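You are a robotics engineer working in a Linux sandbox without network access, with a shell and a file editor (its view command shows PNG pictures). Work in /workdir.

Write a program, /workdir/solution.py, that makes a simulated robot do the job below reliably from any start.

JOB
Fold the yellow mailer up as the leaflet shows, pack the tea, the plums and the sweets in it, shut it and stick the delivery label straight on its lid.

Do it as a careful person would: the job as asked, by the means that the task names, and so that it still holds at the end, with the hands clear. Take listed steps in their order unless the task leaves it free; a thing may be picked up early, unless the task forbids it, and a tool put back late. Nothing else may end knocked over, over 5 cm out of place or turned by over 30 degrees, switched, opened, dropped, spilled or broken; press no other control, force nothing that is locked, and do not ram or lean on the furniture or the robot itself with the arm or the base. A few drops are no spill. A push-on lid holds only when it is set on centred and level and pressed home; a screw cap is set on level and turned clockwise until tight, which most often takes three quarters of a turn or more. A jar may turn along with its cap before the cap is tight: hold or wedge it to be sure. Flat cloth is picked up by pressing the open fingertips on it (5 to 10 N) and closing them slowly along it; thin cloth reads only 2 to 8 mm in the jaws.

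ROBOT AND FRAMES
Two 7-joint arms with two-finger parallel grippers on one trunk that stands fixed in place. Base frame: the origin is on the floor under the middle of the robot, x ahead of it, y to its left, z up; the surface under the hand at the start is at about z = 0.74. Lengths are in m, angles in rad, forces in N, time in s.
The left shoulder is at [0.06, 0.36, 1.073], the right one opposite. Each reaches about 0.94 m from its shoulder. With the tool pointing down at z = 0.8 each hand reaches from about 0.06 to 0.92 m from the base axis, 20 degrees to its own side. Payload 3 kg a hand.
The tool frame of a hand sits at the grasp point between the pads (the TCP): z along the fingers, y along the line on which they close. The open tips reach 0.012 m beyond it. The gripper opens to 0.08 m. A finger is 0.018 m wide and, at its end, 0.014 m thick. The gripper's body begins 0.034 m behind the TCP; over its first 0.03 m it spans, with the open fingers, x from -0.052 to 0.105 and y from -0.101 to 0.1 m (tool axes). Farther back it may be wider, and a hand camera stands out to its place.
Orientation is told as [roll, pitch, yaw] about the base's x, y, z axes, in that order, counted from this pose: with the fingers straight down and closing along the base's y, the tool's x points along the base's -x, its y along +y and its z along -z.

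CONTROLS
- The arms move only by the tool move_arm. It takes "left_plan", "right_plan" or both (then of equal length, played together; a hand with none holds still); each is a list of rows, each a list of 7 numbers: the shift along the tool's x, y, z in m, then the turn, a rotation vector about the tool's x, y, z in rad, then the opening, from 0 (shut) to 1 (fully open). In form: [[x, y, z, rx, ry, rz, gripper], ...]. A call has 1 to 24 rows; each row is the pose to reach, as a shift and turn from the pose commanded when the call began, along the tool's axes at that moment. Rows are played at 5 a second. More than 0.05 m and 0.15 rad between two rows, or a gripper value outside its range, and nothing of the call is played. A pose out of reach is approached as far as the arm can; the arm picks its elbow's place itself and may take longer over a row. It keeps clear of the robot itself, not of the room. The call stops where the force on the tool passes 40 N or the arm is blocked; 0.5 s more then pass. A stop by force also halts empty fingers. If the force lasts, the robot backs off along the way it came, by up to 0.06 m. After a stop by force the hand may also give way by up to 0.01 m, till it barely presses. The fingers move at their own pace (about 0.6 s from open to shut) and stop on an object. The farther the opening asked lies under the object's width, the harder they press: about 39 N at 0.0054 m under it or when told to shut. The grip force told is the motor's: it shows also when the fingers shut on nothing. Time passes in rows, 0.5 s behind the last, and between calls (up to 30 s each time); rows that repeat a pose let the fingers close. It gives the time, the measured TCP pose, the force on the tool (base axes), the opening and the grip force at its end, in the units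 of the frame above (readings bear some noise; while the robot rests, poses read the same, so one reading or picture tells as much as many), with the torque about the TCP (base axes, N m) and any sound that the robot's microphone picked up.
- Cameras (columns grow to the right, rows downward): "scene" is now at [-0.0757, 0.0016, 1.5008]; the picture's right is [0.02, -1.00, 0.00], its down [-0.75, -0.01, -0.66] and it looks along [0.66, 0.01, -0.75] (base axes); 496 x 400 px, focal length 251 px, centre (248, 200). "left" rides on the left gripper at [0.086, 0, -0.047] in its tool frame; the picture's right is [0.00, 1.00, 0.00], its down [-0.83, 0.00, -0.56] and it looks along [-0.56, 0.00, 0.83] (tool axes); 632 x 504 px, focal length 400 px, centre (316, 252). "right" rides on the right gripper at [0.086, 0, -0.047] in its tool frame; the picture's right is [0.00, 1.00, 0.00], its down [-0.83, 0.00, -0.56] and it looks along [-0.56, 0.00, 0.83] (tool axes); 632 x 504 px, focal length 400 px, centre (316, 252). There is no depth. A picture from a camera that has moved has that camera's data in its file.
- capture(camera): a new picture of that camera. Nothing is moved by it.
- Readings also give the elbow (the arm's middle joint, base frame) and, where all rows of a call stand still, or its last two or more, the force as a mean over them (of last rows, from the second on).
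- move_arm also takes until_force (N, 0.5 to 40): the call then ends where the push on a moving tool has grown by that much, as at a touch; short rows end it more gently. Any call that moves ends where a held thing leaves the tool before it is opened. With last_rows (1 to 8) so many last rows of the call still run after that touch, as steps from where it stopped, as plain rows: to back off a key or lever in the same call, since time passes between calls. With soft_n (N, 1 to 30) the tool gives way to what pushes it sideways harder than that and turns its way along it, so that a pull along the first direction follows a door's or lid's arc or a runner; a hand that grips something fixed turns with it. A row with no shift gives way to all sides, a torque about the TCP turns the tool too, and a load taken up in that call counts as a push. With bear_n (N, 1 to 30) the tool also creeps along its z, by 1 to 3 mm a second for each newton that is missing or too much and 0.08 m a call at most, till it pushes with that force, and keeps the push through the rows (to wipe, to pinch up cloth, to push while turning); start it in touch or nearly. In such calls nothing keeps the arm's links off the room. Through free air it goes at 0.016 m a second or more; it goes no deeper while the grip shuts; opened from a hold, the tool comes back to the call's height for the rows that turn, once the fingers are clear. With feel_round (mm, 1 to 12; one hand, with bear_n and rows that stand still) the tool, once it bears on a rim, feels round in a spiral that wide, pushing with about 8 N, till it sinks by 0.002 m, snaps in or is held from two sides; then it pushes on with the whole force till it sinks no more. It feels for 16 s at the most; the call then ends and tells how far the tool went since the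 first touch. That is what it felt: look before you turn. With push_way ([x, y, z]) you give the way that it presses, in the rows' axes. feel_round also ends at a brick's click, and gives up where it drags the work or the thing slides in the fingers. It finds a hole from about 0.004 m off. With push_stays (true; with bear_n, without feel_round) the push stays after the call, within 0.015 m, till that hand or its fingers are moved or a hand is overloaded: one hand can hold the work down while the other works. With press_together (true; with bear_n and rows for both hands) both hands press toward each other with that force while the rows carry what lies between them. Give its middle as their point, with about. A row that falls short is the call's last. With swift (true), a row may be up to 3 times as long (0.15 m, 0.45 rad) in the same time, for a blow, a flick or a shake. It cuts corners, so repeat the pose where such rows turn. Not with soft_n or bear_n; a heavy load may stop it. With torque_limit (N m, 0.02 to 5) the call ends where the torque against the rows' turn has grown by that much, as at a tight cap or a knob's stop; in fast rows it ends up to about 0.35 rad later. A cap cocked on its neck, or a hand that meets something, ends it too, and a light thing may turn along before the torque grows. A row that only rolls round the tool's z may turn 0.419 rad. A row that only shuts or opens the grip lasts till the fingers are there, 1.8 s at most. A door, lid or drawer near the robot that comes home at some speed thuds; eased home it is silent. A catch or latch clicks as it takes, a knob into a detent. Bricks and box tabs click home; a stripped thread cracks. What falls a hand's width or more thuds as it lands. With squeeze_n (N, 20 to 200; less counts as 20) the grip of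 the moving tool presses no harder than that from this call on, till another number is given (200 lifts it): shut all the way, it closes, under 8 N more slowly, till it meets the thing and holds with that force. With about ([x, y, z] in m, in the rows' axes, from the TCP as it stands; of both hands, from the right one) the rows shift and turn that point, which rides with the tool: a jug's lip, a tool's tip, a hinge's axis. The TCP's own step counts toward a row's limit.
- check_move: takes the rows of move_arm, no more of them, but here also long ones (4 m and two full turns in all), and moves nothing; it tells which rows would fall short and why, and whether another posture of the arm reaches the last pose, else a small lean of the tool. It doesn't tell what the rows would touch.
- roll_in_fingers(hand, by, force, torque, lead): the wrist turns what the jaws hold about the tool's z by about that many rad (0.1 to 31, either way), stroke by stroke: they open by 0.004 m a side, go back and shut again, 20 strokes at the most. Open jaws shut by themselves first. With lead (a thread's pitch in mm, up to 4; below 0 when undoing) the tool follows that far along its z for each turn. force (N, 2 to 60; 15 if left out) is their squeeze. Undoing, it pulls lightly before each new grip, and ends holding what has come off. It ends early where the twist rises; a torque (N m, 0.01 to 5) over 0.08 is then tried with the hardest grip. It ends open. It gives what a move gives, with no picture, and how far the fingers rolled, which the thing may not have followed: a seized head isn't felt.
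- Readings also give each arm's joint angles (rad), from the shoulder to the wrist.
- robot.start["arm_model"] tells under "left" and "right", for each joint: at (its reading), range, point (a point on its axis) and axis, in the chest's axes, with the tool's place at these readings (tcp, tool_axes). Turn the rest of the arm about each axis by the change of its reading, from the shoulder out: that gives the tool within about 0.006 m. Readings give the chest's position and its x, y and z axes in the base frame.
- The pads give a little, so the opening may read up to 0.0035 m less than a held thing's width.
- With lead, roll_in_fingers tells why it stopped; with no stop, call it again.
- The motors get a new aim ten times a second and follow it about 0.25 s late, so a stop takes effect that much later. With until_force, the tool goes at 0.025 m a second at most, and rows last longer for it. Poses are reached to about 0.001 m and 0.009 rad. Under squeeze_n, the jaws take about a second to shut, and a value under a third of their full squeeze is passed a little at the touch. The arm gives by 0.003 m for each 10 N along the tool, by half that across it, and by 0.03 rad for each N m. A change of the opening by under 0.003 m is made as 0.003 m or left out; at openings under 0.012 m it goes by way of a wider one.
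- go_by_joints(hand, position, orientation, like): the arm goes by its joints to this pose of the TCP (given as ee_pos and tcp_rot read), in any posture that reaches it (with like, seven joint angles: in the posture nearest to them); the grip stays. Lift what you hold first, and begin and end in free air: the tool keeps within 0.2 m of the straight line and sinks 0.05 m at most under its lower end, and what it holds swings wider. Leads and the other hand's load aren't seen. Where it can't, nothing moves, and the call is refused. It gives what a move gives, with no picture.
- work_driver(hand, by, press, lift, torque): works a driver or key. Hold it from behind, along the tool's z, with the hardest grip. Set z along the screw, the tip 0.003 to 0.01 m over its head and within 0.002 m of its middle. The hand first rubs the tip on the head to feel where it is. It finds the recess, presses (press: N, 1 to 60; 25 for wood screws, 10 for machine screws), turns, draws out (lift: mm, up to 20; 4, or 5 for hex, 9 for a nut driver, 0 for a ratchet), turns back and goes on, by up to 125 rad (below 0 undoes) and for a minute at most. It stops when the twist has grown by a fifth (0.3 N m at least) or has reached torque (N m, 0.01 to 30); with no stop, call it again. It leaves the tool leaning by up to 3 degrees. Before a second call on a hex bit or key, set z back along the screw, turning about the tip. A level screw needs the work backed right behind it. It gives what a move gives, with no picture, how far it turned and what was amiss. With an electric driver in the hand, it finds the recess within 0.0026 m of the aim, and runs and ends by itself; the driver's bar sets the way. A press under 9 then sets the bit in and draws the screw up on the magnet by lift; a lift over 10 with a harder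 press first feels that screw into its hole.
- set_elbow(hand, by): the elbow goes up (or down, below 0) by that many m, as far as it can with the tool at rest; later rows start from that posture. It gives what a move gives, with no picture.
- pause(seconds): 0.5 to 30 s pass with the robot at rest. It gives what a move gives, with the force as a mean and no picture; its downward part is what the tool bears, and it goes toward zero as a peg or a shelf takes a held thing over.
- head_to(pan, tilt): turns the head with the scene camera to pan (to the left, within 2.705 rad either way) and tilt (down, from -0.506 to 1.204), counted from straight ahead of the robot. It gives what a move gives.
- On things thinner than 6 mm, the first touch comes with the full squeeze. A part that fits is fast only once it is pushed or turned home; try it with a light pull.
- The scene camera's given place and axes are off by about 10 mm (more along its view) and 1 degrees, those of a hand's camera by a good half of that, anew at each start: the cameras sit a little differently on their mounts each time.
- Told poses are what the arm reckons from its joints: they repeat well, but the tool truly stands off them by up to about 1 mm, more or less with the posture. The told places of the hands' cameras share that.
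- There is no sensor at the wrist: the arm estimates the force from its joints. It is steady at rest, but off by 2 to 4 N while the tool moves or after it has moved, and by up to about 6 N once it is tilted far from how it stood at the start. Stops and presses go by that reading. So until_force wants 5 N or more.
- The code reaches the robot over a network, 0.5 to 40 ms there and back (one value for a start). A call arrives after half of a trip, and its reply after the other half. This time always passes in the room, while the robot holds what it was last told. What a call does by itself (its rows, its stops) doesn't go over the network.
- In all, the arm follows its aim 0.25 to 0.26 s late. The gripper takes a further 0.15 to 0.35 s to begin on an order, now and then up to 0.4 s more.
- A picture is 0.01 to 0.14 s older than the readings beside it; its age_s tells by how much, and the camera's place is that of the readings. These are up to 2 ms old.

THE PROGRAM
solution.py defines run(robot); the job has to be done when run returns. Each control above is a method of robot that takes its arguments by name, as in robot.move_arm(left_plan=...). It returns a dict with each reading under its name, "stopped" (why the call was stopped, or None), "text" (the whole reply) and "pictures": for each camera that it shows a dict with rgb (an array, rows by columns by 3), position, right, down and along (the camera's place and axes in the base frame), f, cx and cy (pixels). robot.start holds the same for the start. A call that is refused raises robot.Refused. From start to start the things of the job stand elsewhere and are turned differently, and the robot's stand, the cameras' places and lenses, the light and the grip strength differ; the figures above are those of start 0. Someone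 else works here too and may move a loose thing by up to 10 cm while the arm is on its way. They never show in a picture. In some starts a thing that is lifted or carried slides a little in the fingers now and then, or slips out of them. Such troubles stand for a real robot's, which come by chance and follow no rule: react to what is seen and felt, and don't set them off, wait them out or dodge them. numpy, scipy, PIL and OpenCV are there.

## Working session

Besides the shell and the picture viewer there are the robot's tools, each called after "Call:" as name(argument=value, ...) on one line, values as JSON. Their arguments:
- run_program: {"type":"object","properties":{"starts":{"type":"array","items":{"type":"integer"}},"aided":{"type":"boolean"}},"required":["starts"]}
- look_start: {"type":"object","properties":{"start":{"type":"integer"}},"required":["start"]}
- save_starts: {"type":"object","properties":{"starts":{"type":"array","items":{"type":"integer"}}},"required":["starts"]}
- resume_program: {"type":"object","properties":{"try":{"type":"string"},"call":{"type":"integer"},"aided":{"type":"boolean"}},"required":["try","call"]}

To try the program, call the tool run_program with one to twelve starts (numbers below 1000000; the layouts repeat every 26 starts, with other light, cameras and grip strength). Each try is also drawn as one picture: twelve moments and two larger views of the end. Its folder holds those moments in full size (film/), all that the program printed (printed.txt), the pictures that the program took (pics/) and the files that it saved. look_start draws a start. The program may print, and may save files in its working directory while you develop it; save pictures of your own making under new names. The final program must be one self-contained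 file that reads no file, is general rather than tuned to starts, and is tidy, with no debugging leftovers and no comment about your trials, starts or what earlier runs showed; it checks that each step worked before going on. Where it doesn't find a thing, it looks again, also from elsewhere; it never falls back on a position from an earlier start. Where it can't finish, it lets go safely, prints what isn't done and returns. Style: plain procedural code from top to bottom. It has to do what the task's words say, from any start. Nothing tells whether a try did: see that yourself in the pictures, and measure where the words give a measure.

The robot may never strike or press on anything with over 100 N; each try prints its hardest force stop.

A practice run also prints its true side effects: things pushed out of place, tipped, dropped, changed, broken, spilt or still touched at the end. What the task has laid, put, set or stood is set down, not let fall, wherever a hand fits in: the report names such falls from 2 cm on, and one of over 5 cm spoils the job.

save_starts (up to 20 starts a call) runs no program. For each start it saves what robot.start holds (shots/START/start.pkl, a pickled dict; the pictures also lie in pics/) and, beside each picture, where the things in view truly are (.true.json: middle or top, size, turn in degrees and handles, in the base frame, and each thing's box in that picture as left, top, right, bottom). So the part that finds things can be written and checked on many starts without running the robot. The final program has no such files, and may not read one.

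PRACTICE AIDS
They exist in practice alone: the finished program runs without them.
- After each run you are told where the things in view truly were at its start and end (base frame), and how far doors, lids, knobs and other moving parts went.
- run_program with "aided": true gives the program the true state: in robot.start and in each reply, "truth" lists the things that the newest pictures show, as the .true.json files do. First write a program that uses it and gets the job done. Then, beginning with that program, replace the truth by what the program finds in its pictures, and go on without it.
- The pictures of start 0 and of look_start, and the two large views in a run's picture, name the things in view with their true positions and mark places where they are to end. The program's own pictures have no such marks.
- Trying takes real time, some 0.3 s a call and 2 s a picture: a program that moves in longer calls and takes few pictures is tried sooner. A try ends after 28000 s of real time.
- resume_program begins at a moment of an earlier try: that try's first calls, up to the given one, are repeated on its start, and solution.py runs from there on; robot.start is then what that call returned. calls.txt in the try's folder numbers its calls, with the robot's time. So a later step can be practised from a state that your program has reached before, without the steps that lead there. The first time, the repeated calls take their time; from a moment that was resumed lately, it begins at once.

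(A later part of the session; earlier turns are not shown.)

Call:
run_program(starts=[7,17,12,5,25,0], aided=true)

```text
start 7: the program ran to its end; ended at 576 s after 319 calls; force stops 0; side effects: none; picture: runs/069_start7/film.png
truly, at the start (base frame, m): yellow mailer middle [0.483, -0.07, 0.741], turned -92.0 degrees; tea middle [0.6, 0.191, 0.752], turned 150.0 degrees; yellow mailer inside top [0.487, -0.07, 0.743], turned -92.0 degrees; plums middle [0.604, 0.305, 0.751], turned 93.0 degrees; sweets middle [0.434, 0.243, 0.749], turned 127.0 degrees; delivery label middle [0.54, -0.504, 0.815], turned -68.0 degrees; yellow mailer right lid wing middle [0.654, -0.186, 0.741], turned to 0.0 degrees (shut 90.0, open 0.0); yellow mailer right back ear middle [0.565, -0.193, 0.741], turned to 0.0 degrees (shut 90.0, open 0.0); yellow mailer lid middle [0.657, -0.076, 0.741], turned to -0.0 degrees (shut 90.0, open 0.0); yellow mailer back wall middle [0.571, -0.073, 0.741], turned to -0.0 degrees (shut 90.0, open 0.0); yellow mailer right outer wall middle [0.478, -0.199, 0.741], turned to -0.0 degrees (shut 90.0, open 0.0); yellow mailer tuck flap middle [0.74, -0.08, 0.741], turned to -0.0 degrees (shut 90.0, open 0.0); yellow mailer right inner wall middle [0.475, -0.266, 0.741], turned to 0.0 degrees (shut 90.0, open 0.0); yellow mailer left inner wall middle [0.491, 0.126, 0.741], turned to 0.0 degrees (shut 90.0, open 0.0); yellow mailer left lid wing middle [0.662, 0.033, 0.741], turned to 0.0 degrees (shut 90.0, open 0.0); yellow mailer left wall top middle [0.489, 0.093, 0.741], turned to 0.0 degrees (shut 90.0, open 0.0)
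truly, at the end (base frame, m): yellow mailer middle [0.448, -0.02, 0.741], turned -96.0 degrees; tea middle [0.444, 0.019, 0.755], turned -96.0 degrees; yellow mailer inside top [0.452, -0.021, 0.743], turned -96.0 degrees; plums middle [0.604, 0.305, 0.751], turned 93.0 degrees; sweets middle [0.392, 0.355, 0.749], turned 127.0 degrees; delivery label middle [0.54, -0.504, 0.815], turned -68.0 degrees; yellow mailer right lid wing middle [0.496, -0.135, 0.859], turned to 0.1 degrees (shut 90.0, open 0.0); yellow mailer left lid wing middle [0.517, 0.083, 0.859], turned to 1.3 degrees (shut 90.0, open 0.0); yellow mailer right wall top middle [0.438, -0.115, 0.803], turned to 80.0 degrees (shut 90.0, open 0.0); yellow mailer left wall top middle [0.457, 0.074, 0.803], turned to 82.2 degrees (shut 90.0, open 0.0); yellow mailer tuck flap middle [0.508, -0.026, 0.941], turned to 0.0 degrees (shut 90.0, open 0.0); yellow mailer right outer wall middle [0.438, -0.118, 0.772], turned to 89.6 degrees (shut 90.0, open 0.0); yellow mailer right front ear middle [0.406, -0.112, 0.771], turned to 89.5 degrees (shut 90.0, open 0.0); yellow mailer left outer wall middle [0.458, 0.078, 0.772], turned to 89.6 degrees (shut 90.0, open 0.0); yellow mailer right inner wall middle [0.439, -0.111, 0.774], turned to 99.3 degrees (shut 90.0, open 0.0); yellow mailer left front ear middle [0.425, 0.078, 0.771], turned to 89.5 degrees (shut 90.0, open 0.0)
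truly, parts that move: yellow mailer right lid wing turns from 90 (shut) to 0 (open) degrees: 0 at the start, 0 to 0.1 on the way, 0.1 at the end; yellow mailer right back ear turns from 90 (shut) to 0 (open) degrees: 0 at the start, 0 to 161 on the way, 89.5 at the end; yellow mailer lid turns from 90 (shut) to 0 (open) degrees: -0 at the start, -0.9 to 8.3 on the way, 0.1 at the end; yellow mailer back wall turns from 90 (shut) to 0 (open) degrees: -0 at the start, -0 to 92.4 on the way, 89.2 at the end; yellow mailer right outer wall turns from 90 (shut) to 0 (open) degrees: -0 at the start, -0.5 to 90.5 on the way, 89.6 at the end; yellow mailer tuck flap turns from 90 (shut) to 0 (open) degrees: -0 at the start, -0 to -0 on the way, 0 at the end; yellow mailer right inner wall turns from 90 (shut) to 0 (open) degrees: 0 at the start, 0 to 140.8 on the way, 99.3 at the end; yellow mailer left inner wall turns from 90 (shut) to 0 (open) degrees: 0 at the start, 0 to 132.7 on the way, 97.1 at the end
Once more, as the tea was not seen.
Not done: packing the tea and all that follows it, as the tea was not seen.

start 17: the program ran to its end; ended at 595 s after 324 calls; force stops 0; side effects: none; picture: runs/069_start17/film.png
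truly, at the start (base frame, m): yellow mailer middle [0.4, 0.154, 0.741], turned -102.0 degrees; tea middle [0.542, 0.492, 0.752], turned -177.0 degrees; yellow mailer inside top [0.404, 0.153, 0.743], turned -102.0 degrees; plums middle [0.387, 0.509, 0.751], turned 171.0 degrees; sweets middle [0.637, 0.388, 0.749], turned -130.0 degrees; delivery label middle [0.423, -0.104, 0.815], turned -121.0 degrees; yellow mailer right lid wing middle [0.549, 0.012, 0.741], turned to 0.0 degrees (shut 90.0, open 0.0); yellow mailer lid middle [0.571, 0.119, 0.741], turned to -0.0 degrees (shut 90.0, open 0.0); yellow mailer right back ear middle [0.461, 0.019, 0.741], turned to 0.0 degrees (shut 90.0, open 0.0); label feeder middle [0.459, -0.126, 0.777], turned -121.0 degrees; yellow mailer tuck flap middle [0.652, 0.103, 0.741], turned to -0.0 degrees (shut 90.0, open 0.0); yellow mailer back wall middle [0.486, 0.136, 0.741], turned to -0.0 degrees (shut 90.0, open 0.0); yellow mailer right outer wall middle [0.374, 0.028, 0.741], turned to -0.0 degrees (shut 90.0, open 0.0); yellow mailer left inner wall middle [0.439, 0.346, 0.741], turned to 0.0 degrees (shut 90.0, open 0.0); yellow mailer right wall top middle [0.367, -0.005, 0.741], turned to 0.0 degrees (shut 90.0, open 0.0); yellow mailer left lid wing middle [0.593, 0.226, 0.741], turned to 0.0 degrees (shut 90.0, open 0.0)
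truly, at the end (base frame, m): yellow mailer middle [0.465, 0.302, 0.741], turned -114.0 degrees; tea middle [0.484, 0.337, 0.755], turned -115.0 degrees; yellow mailer inside top [0.469, 0.301, 0.743], turned -114.0 degrees; plums middle [0.353, 0.611, 0.751], turned 172.0 degrees; sweets middle [0.694, 0.48, 0.749], turned -130.0 degrees; delivery label middle [0.398, -0.022, 0.74], turned -147.0 degrees; yellow mailer right lid wing middle [0.474, 0.178, 0.859], turned to 1.3 degrees (shut 90.0, open 0.0); yellow mailer left lid wing middle [0.564, 0.378, 0.859], turned to 0.1 degrees (shut 90.0, open 0.0); yellow mailer right wall top middle [0.427, 0.215, 0.803], turned to 75.7 degrees (shut 90.0, open 0.0); yellow mailer left wall top middle [0.504, 0.389, 0.803], turned to 83.0 degrees (shut 90.0, open 0.0); yellow mailer tuck flap middle [0.52, 0.278, 0.941], turned to -0.0 degrees (shut 90.0, open 0.0); yellow mailer right front ear middle [0.397, 0.229, 0.771], turned to 89.5 degrees (shut 90.0, open 0.0); yellow mailer right outer wall middle [0.425, 0.212, 0.772], turned to 89.7 degrees (shut 90.0, open 0.0); yellow mailer left front ear middle [0.475, 0.402, 0.771], turned to 89.5 degrees (shut 90.0, open 0.0); yellow mailer left outer wall middle [0.506, 0.392, 0.772], turned to 89.6 degrees (shut 90.0, open 0.0); yellow mailer right inner wall middle [0.428, 0.219, 0.774], turned to 103.4 degrees (shut 90.0, open 0.0)
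truly, parts that move: yellow mailer right lid wing turns from 90 (shut) to 0 (open) degrees: 0 at the start, 0 to 5.1 on the way, 1.3 at the end; yellow mailer lid turns from 90 (shut) to 0 (open) degrees: -0 at the start, -0.8 to 8.5 on the way, 0.1 at the end; yellow mailer right back ear turns from 90 (shut) to 0 (open) degrees: 0 at the start, 0 to 161.2 on the way, 89.5 at the end; yellow mailer tuck flap turns from 90 (shut) to 0 (open) degrees: -0 at the start, -0 to -0 on the way, -0 at the end; yellow mailer back wall turns from 90 (shut) to 0 (open) degrees: -0 at the start, -0 to 92.4 on the way, 89.2 at the end; yellow mailer right outer wall turns from 90 (shut) to 0 (open) degrees: -0 at the start, -0 to 90.6 on the way, 89.7 at the end; yellow mailer left inner wall turns from 90 (shut) to 0 (open) degrees: 0 at the start, 0 to 139.8 on the way, 96.3 at the end; yellow mailer right wall top turns from 90 (shut) to 0 (open) degrees: 0 at the start, -0.3 to 78.4 on the way, 75.7 at the end
Once more, as the tea was not seen.
Not done: packing the tea and all that follows it, as the tea was not seen.

start 12: the program ran to its end; ended at 987 s after 536 calls; force stops 0; side effects: none; picture: runs/069_start12/film.png
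truly, at the start (base frame, m): yellow mailer middle [0.612, -0.054, 0.741], turned 80.0 degrees; tea middle [0.471, 0.28, 0.752], turned -9.0 degrees; yellow mailer inside top [0.608, -0.054, 0.743], turned 80.0 degrees; plums middle [0.495, 0.19, 0.751], turned 83.0 degrees; sweets middle [0.594, 0.286, 0.749], turned -129.0 degrees; delivery label middle [0.646, -0.343, 0.815], turned -112.0 degrees; label feeder middle [0.686, -0.359, 0.777], turned -112.0 degrees; yellow mailer left inner wall middle [0.577, -0.248, 0.741], turned to 0.0 degrees (shut 90.0, open 0.0); yellow mailer left wall top middle [0.583, -0.215, 0.741], turned to 0.0 degrees (shut 90.0, open 0.0); yellow mailer left front ear middle [0.676, -0.188, 0.741], turned to -0.0 degrees (shut 90.0, open 0.0); yellow mailer left outer wall middle [0.589, -0.181, 0.741], turned to -0.0 degrees (shut 90.0, open 0.0); yellow mailer right inner wall middle [0.647, 0.139, 0.741], turned to 0.0 degrees (shut 90.0, open 0.0); yellow mailer right back ear middle [0.548, 0.079, 0.741], turned to 0.0 degrees (shut 90.0, open 0.0); yellow mailer right wall top middle [0.641, 0.106, 0.741], turned to 0.0 degrees (shut 90.0, open 0.0); yellow mailer right lid wing middle [0.459, 0.084, 0.741], turned to 0.0 degrees (shut 90.0, open 0.0); yellow mailer left back ear middle [0.505, -0.158, 0.741], turned to 0.0 degrees (shut 90.0, open 0.0)
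truly, at the end (base frame, m): delivery label middle [0.51, -0.032, 0.74], turned -14.0 degrees; yellow mailer right wall top middle [0.402, -0.064, 0.802], turned to 90.6 degrees (shut 90.0, open 0.0); yellow mailer left wall top middle [0.443, 0.122, 0.803], turned to 90.0 degrees (shut 90.0, open 0.0); yellow mailer right outer wall middle [0.401, -0.068, 0.772], turned to 89.5 degrees (shut 90.0, open 0.0); yellow mailer right lid wing middle [0.405, -0.055, 0.778], turned to 93.8 degrees (shut 90.0, open 0.0); yellow mailer right inner wall middle [0.403, -0.061, 0.772], turned to 88.7 degrees (shut 90.0, open 0.0); yellow mailer left outer wall middle [0.444, 0.125, 0.772], turned to 89.5 degrees (shut 90.0, open 0.0); yellow mailer left lid wing middle [0.442, 0.112, 0.778], turned to 93.4 degrees (shut 90.0, open 0.0); yellow mailer left inner wall middle [0.442, 0.118, 0.773], turned to 89.3 degrees (shut 90.0, open 0.0); yellow mailer lid middle [0.423, 0.028, 0.8], turned to 91.5 degrees (shut 90.0, open 0.0); yellow mailer back wall middle [0.478, 0.016, 0.772], turned to 90.8 degrees (shut 90.0, open 0.0); yellow mailer front wall middle [0.366, 0.041, 0.772], turned to 89.4 degrees (shut 90.0, open 0.0); yellow mailer tuck flap middle [0.369, 0.04, 0.771], turned to 88.0 degrees (shut 90.0, open 0.0); label feeder middle [0.686, -0.359, 0.777], turned -112.0 degrees
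truly, parts that move: yellow mailer left inner wall turns from 90 (shut) to 0 (open) degrees: 0 at the start, 0 to 139.6 on the way, 89.3 at the end; yellow mailer left wall top turns from 90 (shut) to 0 (open) degrees: 0 at the start, -0.3 to 91.3 on the way, 90 at the end; yellow mailer left front ear turns from 90 (shut) to 0 (open) degrees: -0 at the start, -0 to 161.1 on the way, 89.5 at the end; yellow mailer left outer wall turns from 90 (shut) to 0 (open) degrees: -0 at the start, -0 to 90.5 on the way, 89.5 at the end; yellow mailer right inner wall turns from 90 (shut) to 0 (open) degrees: 0 at the start, 0 to 140.7 on the way, 88.7 at the end; yellow mailer right back ear turns from 90 (shut) to 0 (open) degrees: 0 at the start, 0 to 161.8 on the way, 90 at the end; yellow mailer right wall top turns from 90 (shut) to 0 (open) degrees: 0 at the start, -0.3 to 91.9 on the way, 90.6 at the end; yellow mailer right lid wing turns from 90 (shut) to 0 (open) degrees: 0 at the start, 0 to 164.3 on the way, 93.8 at the end
Once more, as the plums was not gripped.
Once more, as the tea was not seen.
The mailer is folded, packed, shut and labelled.

start 5: the program ran to its end; ended at 506 s after 278 calls; force stops 0; side effects: none; picture: runs/069_start5/film.png
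truly, at the start (base frame, m): yellow mailer middle [0.532, 0.042, 0.741], turned -116.0 degrees; tea middle [0.606, 0.463, 0.752], turned 131.0 degrees; yellow mailer inside top [0.535, 0.04, 0.743], turned -116.0 degrees; plums middle [0.504, 0.319, 0.751], turned -164.0 degrees; sweets middle [0.665, 0.309, 0.749], turned -138.0 degrees; delivery label middle [0.741, -0.333, 0.815], turned -77.0 degrees; yellow mailer right lid wing middle [0.642, -0.133, 0.741], turned to 0.0 degrees (shut 90.0, open 0.0); yellow mailer right back ear middle [0.557, -0.104, 0.741], turned to 0.0 degrees (shut 90.0, open 0.0); yellow mailer lid middle [0.689, -0.034, 0.741], turned to -0.0 degrees (shut 90.0, open 0.0); yellow mailer back wall middle [0.611, 0.004, 0.741], turned to -0.0 degrees (shut 90.0, open 0.0); yellow mailer tuck flap middle [0.763, -0.07, 0.741], turned to -0.0 degrees (shut 90.0, open 0.0); yellow mailer right outer wall middle [0.476, -0.074, 0.741], turned to -0.0 degrees (shut 90.0, open 0.0); yellow mailer right wall top middle [0.461, -0.104, 0.741], turned to 0.0 degrees (shut 90.0, open 0.0); yellow mailer right inner wall middle [0.446, -0.134, 0.741], turned to 0.0 degrees (shut 90.0, open 0.0); yellow mailer left lid wing middle [0.737, 0.064, 0.741], turned to 0.0 degrees (shut 90.0, open 0.0); label feeder middle [0.783, -0.324, 0.777], turned -77.0 degrees
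truly, at the end (base frame, m): yellow mailer middle [0.486, -0.059, 0.741], turned -90.0 degrees; tea middle [0.68, 0.396, 0.752], turned 126.0 degrees; yellow mailer inside top [0.49, -0.059, 0.743], turned -90.0 degrees; plums middle [0.504, 0.319, 0.751], turned -164.0 degrees; delivery label middle [0.741, -0.333, 0.815], turned -77.0 degrees; yellow mailer right lid wing middle [0.546, -0.168, 0.859], turned to 0.1 degrees (shut 90.0, open 0.0); yellow mailer left lid wing middle [0.545, 0.051, 0.859], turned to 1.3 degrees (shut 90.0, open 0.0); yellow mailer right wall top middle [0.486, -0.154, 0.803], turned to 81.8 degrees (shut 90.0, open 0.0); yellow mailer left wall top middle [0.486, 0.037, 0.803], turned to 83.2 degrees (shut 90.0, open 0.0); yellow mailer tuck flap middle [0.547, -0.059, 0.941], turned to -0.0 degrees (shut 90.0, open 0.0); yellow mailer right front ear middle [0.454, -0.154, 0.771], turned to 89.5 degrees (shut 90.0, open 0.0); yellow mailer left front ear middle [0.453, 0.036, 0.771], turned to 89.5 degrees (shut 90.0, open 0.0); yellow mailer right outer wall middle [0.486, -0.157, 0.772], turned to 89.6 degrees (shut 90.0, open 0.0); yellow mailer left outer wall middle [0.486, 0.04, 0.772], turned to 89.6 degrees (shut 90.0, open 0.0); yellow mailer right inner wall middle [0.486, -0.15, 0.773], turned to 97.4 degrees (shut 90.0, open 0.0); yellow mailer left inner wall middle [0.486, 0.033, 0.773], turned to 96.1 degrees (shut 90.0, open 0.0)
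truly, parts that move: yellow mailer right lid wing turns from 90 (shut) to 0 (open) degrees: 0 at the start, 0 to 0.1 on the way, 0.1 at the end; yellow mailer right back ear turns from 90 (shut) to 0 (open) degrees: 0 at the start, 0 to 161 on the way, 89.5 at the end; yellow mailer lid turns from 90 (shut) to 0 (open) degrees: -0 at the start, -0.6 to 8.2 on the way, -0.2 at the end; yellow mailer back wall turns from 90 (shut) to 0 (open) degrees: -0 at the start, -0 to 92.4 on the way, 89.2 at the end; yellow mailer tuck flap turns from 90 (shut) to 0 (open) degrees: -0 at the start, -0 to -0 on the way, -0 at the end; yellow mailer right outer wall turns from 90 (shut) to 0 (open) degrees: -0 at the start, -0.3 to 90.5 on the way, 89.6 at the end; yellow mailer right wall top turns from 90 (shut) to 0 (open) degrees: 0 at the start, -0.3 to 83 on the way, 81.8 at the end; yellow mailer right inner wall turns from 90 (shut) to 0 (open) degrees: 0 at the start, 0 to 139.9 on the way, 97.4 at the end
Once more, as the tea was not gripped.
Not done: packing the tea and all that follows it, as the tea was not seen.

start 25: the program ran to its end; ended at 328 s after 178 calls; force stops 0; side effects: none; picture: runs/069_start25/film.png
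truly, at the start (base frame, m): yellow mailer middle [0.395, -0.03, 0.741], turned -87.0 degrees; tea middle [0.576, 0.188, 0.752], turned 10.0 degrees; yellow mailer inside top [0.399, -0.03, 0.743], turned -87.0 degrees; plums middle [0.552, 0.408, 0.751], turned 95.0 degrees; sweets middle [0.429, 0.304, 0.749], turned 4.0 degrees; delivery label middle [0.455, -0.39, 0.815], turned -63.0 degrees; yellow mailer right lid wing middle [0.575, -0.13, 0.741], turned to 0.0 degrees (shut 90.0, open 0.0); leaflet middle [0.835, -0.015, 0.873], turned -71.0 degrees; yellow mailer left inner wall middle [0.384, 0.165, 0.741], turned to 0.0 degrees (shut 90.0, open 0.0); yellow mailer lid middle [0.569, -0.021, 0.741], turned to -0.0 degrees (shut 90.0, open 0.0); yellow mailer tuck flap middle [0.651, -0.017, 0.741], turned to -0.0 degrees (shut 90.0, open 0.0); yellow mailer left back ear middle [0.475, 0.094, 0.741], turned to 0.0 degrees (shut 90.0, open 0.0); yellow mailer left lid wing middle [0.564, 0.088, 0.741], turned to 0.0 degrees (shut 90.0, open 0.0); yellow mailer left wall top middle [0.386, 0.132, 0.741], turned to 0.0 degrees (shut 90.0, open 0.0); yellow mailer right back ear middle [0.488, -0.146, 0.741], turned to 0.0 degrees (shut 90.0, open 0.0); yellow mailer back wall middle [0.483, -0.026, 0.741], turned to -0.0 degrees (shut 90.0, open 0.0)
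truly, at the end (base frame, m): yellow mailer middle [0.418, 0.061, 0.742], turned -113.0 degrees; tea middle [0.674, 0.32, 0.752], turned 10.0 degrees; yellow mailer inside top [0.422, 0.059, 0.743], turned -113.0 degrees; plums middle [0.552, 0.408, 0.751], turned 95.0 degrees; sweets middle [0.416, 0.396, 0.749], turned 4.0 degrees; delivery label middle [0.455, -0.39, 0.815], turned -63.0 degrees; yellow mailer right lid wing middle [0.489, -0.089, 0.838], turned to 1.4 degrees (shut 90.0, open 0.0); yellow mailer right back ear middle [0.427, -0.056, 0.779], turned to 69.8 degrees (shut 90.0, open 0.0); yellow mailer left lid wing middle [0.576, 0.112, 0.838], turned to 0.1 degrees (shut 90.0, open 0.0); yellow mailer right front ear middle [0.311, -0.024, 0.77], turned to -0.0 degrees (shut 90.0, open 0.0); yellow mailer right inner wall middle [0.34, -0.119, 0.742], turned to -0.0 degrees (shut 90.0, open 0.0); yellow mailer right wall top middle [0.354, -0.089, 0.742], turned to -0.0 degrees (shut 90.0, open 0.0); yellow mailer left inner wall middle [0.496, 0.241, 0.741], turned to 0.3 degrees (shut 90.0, open 0.0); yellow mailer right outer wall middle [0.367, -0.058, 0.742], turned to 0.1 degrees (shut 90.0, open 0.0); yellow mailer left wall top middle [0.483, 0.21, 0.742], turned to -0.3 degrees (shut 90.0, open 0.0); yellow mailer left front ear middle [0.406, 0.197, 0.77], turned to 0.0 degrees (shut 90.0, open 0.0)
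truly, parts that move: yellow mailer right lid wing turns from 90 (shut) to 0 (open) degrees: 0 at the start, 0 to 4.8 on the way, 1.4 at the end; yellow mailer left inner wall turns from 90 (shut) to 0 (open) degrees: 0 at the start, 0 to 0.7 on the way, 0.3 at the end; yellow mailer lid turns from 90 (shut) to 0 (open) degrees: -0 at the start, -0.5 to 8.6 on the way, 0.5 at the end; yellow mailer tuck flap turns from 90 (shut) to 0 (open) degrees: -0 at the start, -0 to -0 on the way, -0 at the end; yellow mailer left back ear turns from 90 (shut) to 0 (open) degrees: 0 at the start, -0.4 to 0.2 on the way, 0.1 at the end; yellow mailer left lid wing turns from 90 (shut) to 0 (open) degrees: 0 at the start, 0 to 0.1 on the way, 0.1 at the end; yellow mailer left wall top turns from 90 (shut) to 0 (open) degrees: 0 at the start, -0.3 to 0.4 on the way, -0.3 at the end; yellow mailer right back ear turns from 90 (shut) to 0 (open) degrees: 0 at the start, 0 to 133.1 on the way, 69.8 at the end
Once more, as the right hand fell short.
Once more, as the right hand fell short.
Not done: folding the ears in and all that follows it, as the right hand fell short.

start 0: the program ran to its end; ended at 581 s after 315 calls; force stops 0; side effects: none; picture: runs/069_start0/film.png
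truly, at the start (base frame, m): yellow mailer middle [0.602, 0.081, 0.741], turned -40.0 degrees; tea middle [0.652, 0.499, 0.752], turned 5.0 degrees; yellow mailer inside top [0.604, 0.085, 0.743], turned -40.0 degrees; plums middle [0.503, 0.359, 0.751], turned -106.0 degrees; sweets middle [0.635, 0.401, 0.749], turned -31.0 degrees; delivery label middle [0.485, -0.379, 0.815], turned -95.0 degrees; yellow mailer front wall middle [0.546, 0.014, 0.741], turned to 0.0 degrees (shut 90.0, open 0.0); yellow mailer right front ear middle [0.639, -0.062, 0.741], turned to -0.0 degrees (shut 90.0, open 0.0); yellow mailer left front ear middle [0.454, 0.092, 0.741], turned to -0.0 degrees (shut 90.0, open 0.0); yellow mailer right outer wall middle [0.701, -0.001, 0.741], turned to -0.0 degrees (shut 90.0, open 0.0); yellow mailer left inner wall middle [0.451, 0.207, 0.741], turned to 0.0 degrees (shut 90.0, open 0.0); yellow mailer right wall top middle [0.727, -0.023, 0.741], turned to 0.0 degrees (shut 90.0, open 0.0); label feeder middle [0.528, -0.382, 0.777], turned -95.0 degrees; yellow mailer right inner wall middle [0.752, -0.044, 0.741], turned to 0.0 degrees (shut 90.0, open 0.0); yellow mailer left wall top middle [0.477, 0.186, 0.741], turned to 0.0 degrees (shut 90.0, open 0.0); yellow mailer left back ear middle [0.565, 0.225, 0.741], turned to 0.0 degrees (shut 90.0, open 0.0)
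truly, at the end (base frame, m): yellow mailer middle [0.491, 0.119, 0.741], turned -91.0 degrees; tea middle [0.652, 0.499, 0.752], turned 5.0 degrees; yellow mailer inside top [0.495, 0.119, 0.743], turned -91.0 degrees; plums middle [0.501, 0.501, 0.751], turned -106.0 degrees; sweets middle [0.752, 0.432, 0.749], turned -31.0 degrees; delivery label middle [0.485, -0.379, 0.815], turned -95.0 degrees; yellow mailer right inner wall middle [0.489, -0.058, 0.781], turned to 58.2 degrees (shut 90.0, open 0.0); yellow mailer right lid wing middle [0.583, 0.008, 0.854], turned to 1.3 degrees (shut 90.0, open 0.0); yellow mailer left lid wing middle [0.587, 0.227, 0.854], turned to 0.1 degrees (shut 90.0, open 0.0); yellow mailer left front ear middle [0.45, 0.22, 0.777], turned to 78.1 degrees (shut 90.0, open 0.0); yellow mailer right wall top middle [0.489, -0.043, 0.753], turned to -1.3 degrees (shut 90.0, open 0.0); yellow mailer right front ear middle [0.447, 0.021, 0.777], turned to 81.9 degrees (shut 90.0, open 0.0); yellow mailer left inner wall middle [0.494, 0.315, 0.743], turned to 0.2 degrees (shut 90.0, open 0.0); yellow mailer left wall top middle [0.494, 0.282, 0.742], turned to 0.2 degrees (shut 90.0, open 0.0); yellow mailer left back ear middle [0.535, 0.218, 0.777], turned to 79.4 degrees (shut 90.0, open 0.0); yellow mailer right back ear middle [0.532, 0.02, 0.777], turned to 80.8 degrees (shut 90.0, open 0.0)
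truly, parts that move: yellow mailer front wall turns from 90 (shut) to 0 (open) degrees: 0 at the start, 0 to 127.5 on the way, 71.6 at the end; yellow mailer right front ear turns from 90 (shut) to 0 (open) degrees: -0 at the start, -0 to 159.7 on the way, 81.9 at the end; yellow mailer left front ear turns from 90 (shut) to 0 (open) degrees: -0 at the start, -0 to 161.9 on the way, 78.1 at the end; yellow mailer right outer wall turns from 90 (shut) to 0 (open) degrees: -0 at the start, -0 to 56.3 on the way, 10.1 at the end; yellow mailer left inner wall turns from 90 (shut) to 0 (open) degrees: 0 at the start, 0 to 0.5 on the way, 0.2 at the end; yellow mailer right wall top turns from 90 (shut) to 0 (open) degrees: 0 at the start, -1.3 to 11.4 on the way, -1.3 at the end; yellow mailer right inner wall turns from 90 (shut) to 0 (open) degrees: 0 at the start, 0 to 138.4 on the way, 58.2 at the end; yellow mailer left wall top turns from 90 (shut) to 0 (open) degrees: 0 at the start, -0.3 to 0.3 on the way, 0.2 at the end
Once more, as the fingers met something beside the plums.
Once more, as the right hand fell short.
Once more, as the tabs did not click home.
Not done: folding the side walls and all that follows it, as the right hand fell short.
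```

```bash
cd /workdir && cut -c1-175 runs/069_start12/log.txt | grep -Ev " (edge|wing|ear) [0-9a-z]*:| wing:| (corner|outer up|beside|level|t0|z30|tipped|under|flap 44|flap up|down|bent|up|B hover|out):"
```

```text
survey [[297, 265], [306, 271], [320, 286], [238, 222], [236, 225], [305, 277], [321, 299], [310, 289], [312, 277]] [array([ 3.5,  8.8, 10.4, 19.6,  5.1, -8.2]), array([-0.7, 
label [ 0.6603 -0.3477  2.7609] (0.06016534939408302, 0.0532594695687294) [[52, 8]] 1.6365132
label [ 0.6472 -0.3426 -1.9517] (0.061094749718904495, 0.07364887744188309) [[54, 54]] 1.5601829
t25 edge 0.3389 mailer [ 0.6128 -0.0542  1.3915] leaflet [ 0.8439 -0.17    0.9739  0.165 ] bare 2091
    tea at [304. 199.  12.] tilt 0 err [ 1.4 -8.4] 10.9
    plums at [219. 159.  11.] tilt 0 err [-9.4 -5.5] 10.1
    sweets at [331.  79.   9.] tilt 0 err [-7.1 -6.5] -2.2
   label err [1.2 0.4] 0.2
t25 c21 DONE finding the things
plan 4.77 -1 [ 0.4379 -0.03   -1.5708] [ 0.4689  0.04   -1.5708]
t25 c21 DONE choosing where to work
    tea at [304. 199.  12.] tilt 0 err [ 2.6 -5. ] 0.2
t32 c26 gripped tea: M[0,1,0]t0 | l[0,-1,1]w42.5 
    plums at [219. 159.  11.] tilt 0 err [0.5 0.2] 2.0
t56 c38 gripped plums: M[0,1,0]t0 | l[0,0,0]w0.0 
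   FAILED set_aside ('plums', array([0.7039, 0.26  ])) the plums was not gripped
t56 c39 at failure: M[0,1,0]t0 | l[0,0,0]w0.0 
t63 c49 LOOK3 fit0.91 at 0.612 -0.054 80 err[0.6,-0.1,-0.3]  || 
    plums at [221. 230.  11.] tilt 0 err [ 1.8 -5.3] 0.3
    plums at [221. 230.  11.] tilt 0 err [ 3.5 -1.2] 0.5
t73 c56 gripped plums: M[0,1,0]t0 | l[-1,0,0]w38.7 
t105 c73 LOOK3 fit0.93 at 0.586 -0.072 53 err[0.5,-0.3,-0.2] rock=0+0 || 
t125 c84 LOOK3 fit0.86 at 0.529 -0.093 26 err[-0.0,0.9,-0.0] rock=0+0 || 
t142 c94 LOOK3 fit0.88 at 0.513 -0.072 -2 err[0.7,-0.0,0.3] rock=0+0 || 
t160 c104 LOOK3 fit0.86 at 0.495 -0.055 -28 err[1.0,0.3,-0.3] rock=0+0 || 
    sweets at [-75. 346.   9.] tilt 0 err [ 0.5 -0.7] 0.3
t168 c109 gripped sweets: M[-1,-1,0]t0 | l[1,-1,1]w39.5 
t200 c126 LOOK3 fit0.86 at 0.472 -0.040 -57 err[0.8,0.6,-0.1] rock=0-0 || 
t218 c136 LOOK3 fit0.83 at 0.439 -0.025 -90 err[0.6,-0.0,0.4] rock=0-0 || 
t265 c156 LOOK3 fit0.86 at 0.440 -0.025 -90 err[1.3,0.6,0.1] back=19+0 rock=19+0 || front=1 back=19
t265 c156 DONE creasing the back wall
t276 c162 LOOK2 fit0.74 at 0.440 -0.025 -90 err[-0.3,1.2,0.1]  || Rout=1
t312 c173 LOOK2 fit0.97 at 0.444 -0.023 -91 err[0.4,0.3,-0.1] front=74+2 || front=74
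t318 c176 pinched front: M[0,0,0]t0 | l[2,2,1]w3.0 r[2,-1,27]w60.0 
t326 c182 LOOK2 fit0.96 at 0.468 0.040 -90 err[0.4,-0.5,-0.2]  || 
   TEXT 189 left hand out of reach, approached as far as the arm can: row 3 (row 3: the arm would meet the robot's body; short by 0.037 m and 0.0 rad)
t341 c192 LOOK2 fit0.93 at 0.468 0.039 -90 err[-0.0,1.1,-0.4] front=74+2 || 
t341 c192 DONE raising the front wall
t373 c203 LOOK2 fit0.93 at 0.467 0.039 -90 err[0.0,0.7,-0.1] back=74+1 lid=1-0 || lid=1 back=74 Lwin=2
t373 c203 DONE raising the back wall
t405 c219 LOOK2 fit0.93 at 0.467 0.039 -90 err[0.2,0.8,0.1] front=61+2 back=63+1 Lfe=82-4 Lbe=82+4 || 
t405 c219 DONE folding the ears in
t418 c228 LOOK2 fit0.97 at 0.467 0.039 -90 err[0.5,0.3,0.0]  || 
t450 c244 LOOK2 fit0.97 at 0.467 0.039 -90 err[0.4,0.4,-0.1] front=62+2 back=62+0 Rfe=82-52 Rbe=82+2 || 
t450 c244 DONE folding the ears in
t455 c250 LOOK3 fit0.97 at 0.467 0.039 -90 err[0.1,-0.1,-0.0]  || 
t462 c253 pinched front: M[-1,-1,0]t0 front=72 | l[1,-1,0]w3.0 
t496 c268 flap rest: M[-1,0,0]t0 Rinn=47 Rout=38 | l[0,0,-1]w3.0 r[0,1,0]w30.0 
t509 c277 LOOK3 fit0.94 at 0.467 0.040 -90 err[-0.0,0.5,-0.0] front=72+2 Rout=38-0 Rinn=47+2 || 
t526 c287 B bite: M[0,0,0]t0 lid=-1 front=88 back=87 | l[-4,-1,22]w38.5 
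t544 c297 B bite: M[2,-1,0]t0 front=89 back=89 | l[0,-1,2]w46.7 
t546 c298 B hold: M[2,-1,0]t0 | l[-2,0,23]w45.5 
   STOP 307 stopped in row 1 (right hand): the held thing left the tool; the commanded pose is now the measured one
   STOP 308 stopped in row 4 (right hand): the held thing left the tool; the commanded pose is now the measured one
t572 c311 pinch 0.0956: M[1,-0,0]t0 Lfe=84 Rinn=114 Rtop=66 | l[-1,-1,23]w45.2 r[0,0,1]w9.0 
t579 c315 rolled: M[1,-0,0]t0 Rinn=100 Rtop=80 | l[-1,-1,22]w45.2 r[-1,0,-1]w24.3 click, click
t591 c323 LOOK3 fit0.95 at 0.467 0.039 -90 err[0.9,0.4,0.0] Rout=90+1 Rtop=80+10 Rinn=100-11 || Lfe=81 Lbe=81
t591 c323 DONE folding the side walls
t596 c326 pinched front: M[-0,-1,0]t1 | r[-1,2,3]w3.0 
t630 c341 flap rest: M[-1,-1,0]t0 Linn=46 Lfe=83 Lout=39 Lbe=84 | l[1,1,0]w29.7 r[-1,1,4]w3.0 
t635 c345 LOOK2 fit0.96 at 0.466 0.040 -90 err[0.3,-0.9,-0.2] front=88+14 Lout=39-1 Linn=46+3 || 
   STOP 351 stopped in row 6 (left hand): the held thing left the tool; the commanded pose is now the measured one
   STOP 353 stopped in row 4 (left hand): the held thing left the tool; the commanded pose is now the measured one
t660 c358 pinch 0.0951: M[0,0,0]t0 Linn=115 Ltop=65 | l[2,1,0]w9.0 r[0,2,1]w3.0 
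t668 c362 rolled: M[0,0,0]t0 Linn=96 Ltop=83 | l[0,0,-1]w24.0 r[1,3,-1]w3.0 click, click
t679 c371 LOOK3 fit0.97 at 0.466 0.039 -90 err[0.9,0.7,0.2] Lout=90+1 Linn=96-7 || 
t679 c371 DONE folding the side walls
    tea at [-385.   -7.   12.] tilt 0 err [ 2.6 -1.9] 3.3
t686 c376 gripped tea: M[0,0,0]t0 | l[1,0,0]w43.2 
t698 c380 down tea: M[0,0,0]t0 | l[0,-1,1]w43.2 
   FAILED pack_carton ('tea',) the tea was not seen
t701 c384 at failure: M[0,0,0]t0 | l[1,0,0]w80.0 
t707 c393 LOOK3 fit0.97 at 0.466 0.039 -90 err[1.0,0.7,0.2]  || 
t711 c394 DONE packing the tea
    plums at [-222.  234.   11.] tilt 0 err [1.6 0.6] 2.4
t718 c399 gripped plums: M[0,0,0]t0 | l[0,0,-1]w39.0 
t729 c403 down plums: M[0,0,0]t0 | l[1,0,2]w39.0 
    plums at [41.  3. 14.] tilt 0 err [13.8 -1.1] 2.3
t739 c409 spread: M[0,0,0]t0 | l[1,0,0]w28.0 
t744 c411 DONE packing the plums
    sweets at [-342.  117.    9.] tilt 0 err [ 1.  -1.2] 0.3
t751 c416 gripped sweets: M[0,0,0]t0 | l[1,1,-1]w39.5 
t761 c420 down sweets: M[0,0,0]t0 | l[0,0,-1]w39.5 
    sweets at [ 2.  2. 12.] tilt 0 err [3.7 5.2] -11.8
t772 c429 LOOK3 fit0.96 at 0.466 0.039 -90 err[1.0,-0.2,0.4]  || 
t772 c429 DONE packing the sweets
t785 c436 LOOK2 fit0.99 at 0.466 0.039 -90 err[1.4,0.2,0.0]  || Linn=94 Ltop=86
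t811 c447 LOOK2 fit0.92 at 0.465 0.038 -90 err[1.7,0.4,-0.1] lid=-1+1 Rwin=94+2 || Rwin=94 lid=-1
t811 c447 DONE folding the wings of the lid
t830 c457 LOOK2 fit0.93 at 0.465 0.038 -90 err[1.5,0.4,0.2]  || Rbe=90
t856 c468 LOOK2 fit0.95 at 0.465 0.038 -90 err[1.5,0.5,0.4] lid=-1-0 Rtop=91-10 Rinn=90+10 Lwin=94+14 || lid=-1 Lwin=94
t856 c468 DONE folding the wings of the lid
t861 c471 tuck pinched: M[0,0,0]t0 Rinn=89 Rtop=92 | l[0,1,0]w3.0 r[0,1,25]w60.0 
t863 c472 tuck 40: M[0,0,0]t0 lid=-6 tuck=36 back=87 | l[0,-2,4]w3.0 r[0,2,24]w60.0 
t865 c473 tuck 80: M[0,0,0]t0 tuck=78 | l[4,-3,2]w3.0 r[-1,1,25]w60.0 
t873 c477 tuck rest: M[0,0,0]t0 lid=-0 tuck=42 back=89 | l[2,0,-1]w40.0 r[-1,1,25]w60.0 
t877 c479 tucking (8, 58, 0.044): M[0,0,0]t0 lid=11 tuck=61 back=91 | l[1,1,1]w79.5 r[-1,1,24]w60.0 
t880 c480 tucking (26, 92, 0.04): M[0,0,0]t0 lid=30 tuck=83 | l[0,-2,5]w80.0 r[-1,2,24]w60.0 
t882 c481 tucking (48, 112, 0.032): M[0,0,0]t0 lid=46 tuck=110 | l[2,-2,5]w52.5 r[-1,2,24]w60.0 
t884 c482 tucking (70, 110, 0.027): M[0,0,0]t0 lid=67 | l[0,0,4]w52.2 r[-1,1,24]w60.0 
t885 c483 on lid: M[0,0,0]t0 tuck=104 | l[1,4,3]w80.0 r[-1,1,25]w60.0 
t888 c484 92: M[0,0,0]t0 lid=90 tuck=90 | l[0,1,3]w79.8 r[0,2,24]w60.0 
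t889 c485 off: M[0,0,0]t0 | l[1,1,0]w79.5 r[-1,1,24]w60.0 
t896 c488 home: M[0,0,0]t0 | l[1,0,1]w12.0 r[0,1,25]w60.0 
t913 c498 LOOK3 fit1.00 at 0.465 0.038 -90 err[1.0,0.5,0.1] lid=91-2 || 
t913 c498 DONE shutting the lid
label [ 0.6472 -0.3424 -1.9512] (0.06248850375413895, 0.07848457992076874) [[56, 56]] 1.452563
posture 0 [-0.81 -0.22  0.87  2.52 -0.44  0.24 -0.7 ] every row is in reach
t925 c504 label lifted: M[0,0,0]t0 | r[-1,1,-2]w32.5 label[381. 182.  80.] y-22 t0 [0.815, 0.825] 
t931 c505 label pinched: M[0,0,0]t0 | r[-1,2,-1]w0.5 label[383. 187.  86.] y-22 t1 [0.815, 0.838] 
t936 c507 label peeled: M[0,0,0]t0 | r[0,1,-1]w0.5 label[388. 197. 230.] y-22 t58 [0.936, 1.003] 
posture 0 [-0.36 -0.2   1.14  2.39 -0.59  0.47 -0.27] every row is in reach
t940 c510 label over: M[0,0,0]t0 | r[0,1,-1]w0.5 label[ 20.  19. 116.] y0 t58 [0.822, 0.89] 
t951 c513 label off: M[0,0,0]t0 | r[-1,0,-3]w12.5 label[ 27. -55.  88.] y-12 t39 [0.802, 0.853] 
t956 c518 LOOK3 fit0.96 at 0.465 0.038 -90 err[-37.3,-5.2,-10.8]  || 
t965 c521 label pressed: M[0,0,0]t0 | r[-1,0,2]w21.0 label[47. 15. 68.] y-90 t53 [0.777, 0.838] 
t972 c525 label pressed: M[0,0,0]t0 | r[-3,1,1]w21.0 label[60. 14. 63.] y-106 t3 [0.801, 0.806] 
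t979 c529 label pressed: M[0,0,0]t0 tuck=88 | r[-2,1,2]w21.0 label[70. 45.  0.] y76 t180 [0.74, 0.741] 
t987 c536 LOOK3 fit0.96 at 0.465 0.038 -90 err[-41.6,-9.2,-12.2]  || 
t987 c536 DONE sticking the label on
```

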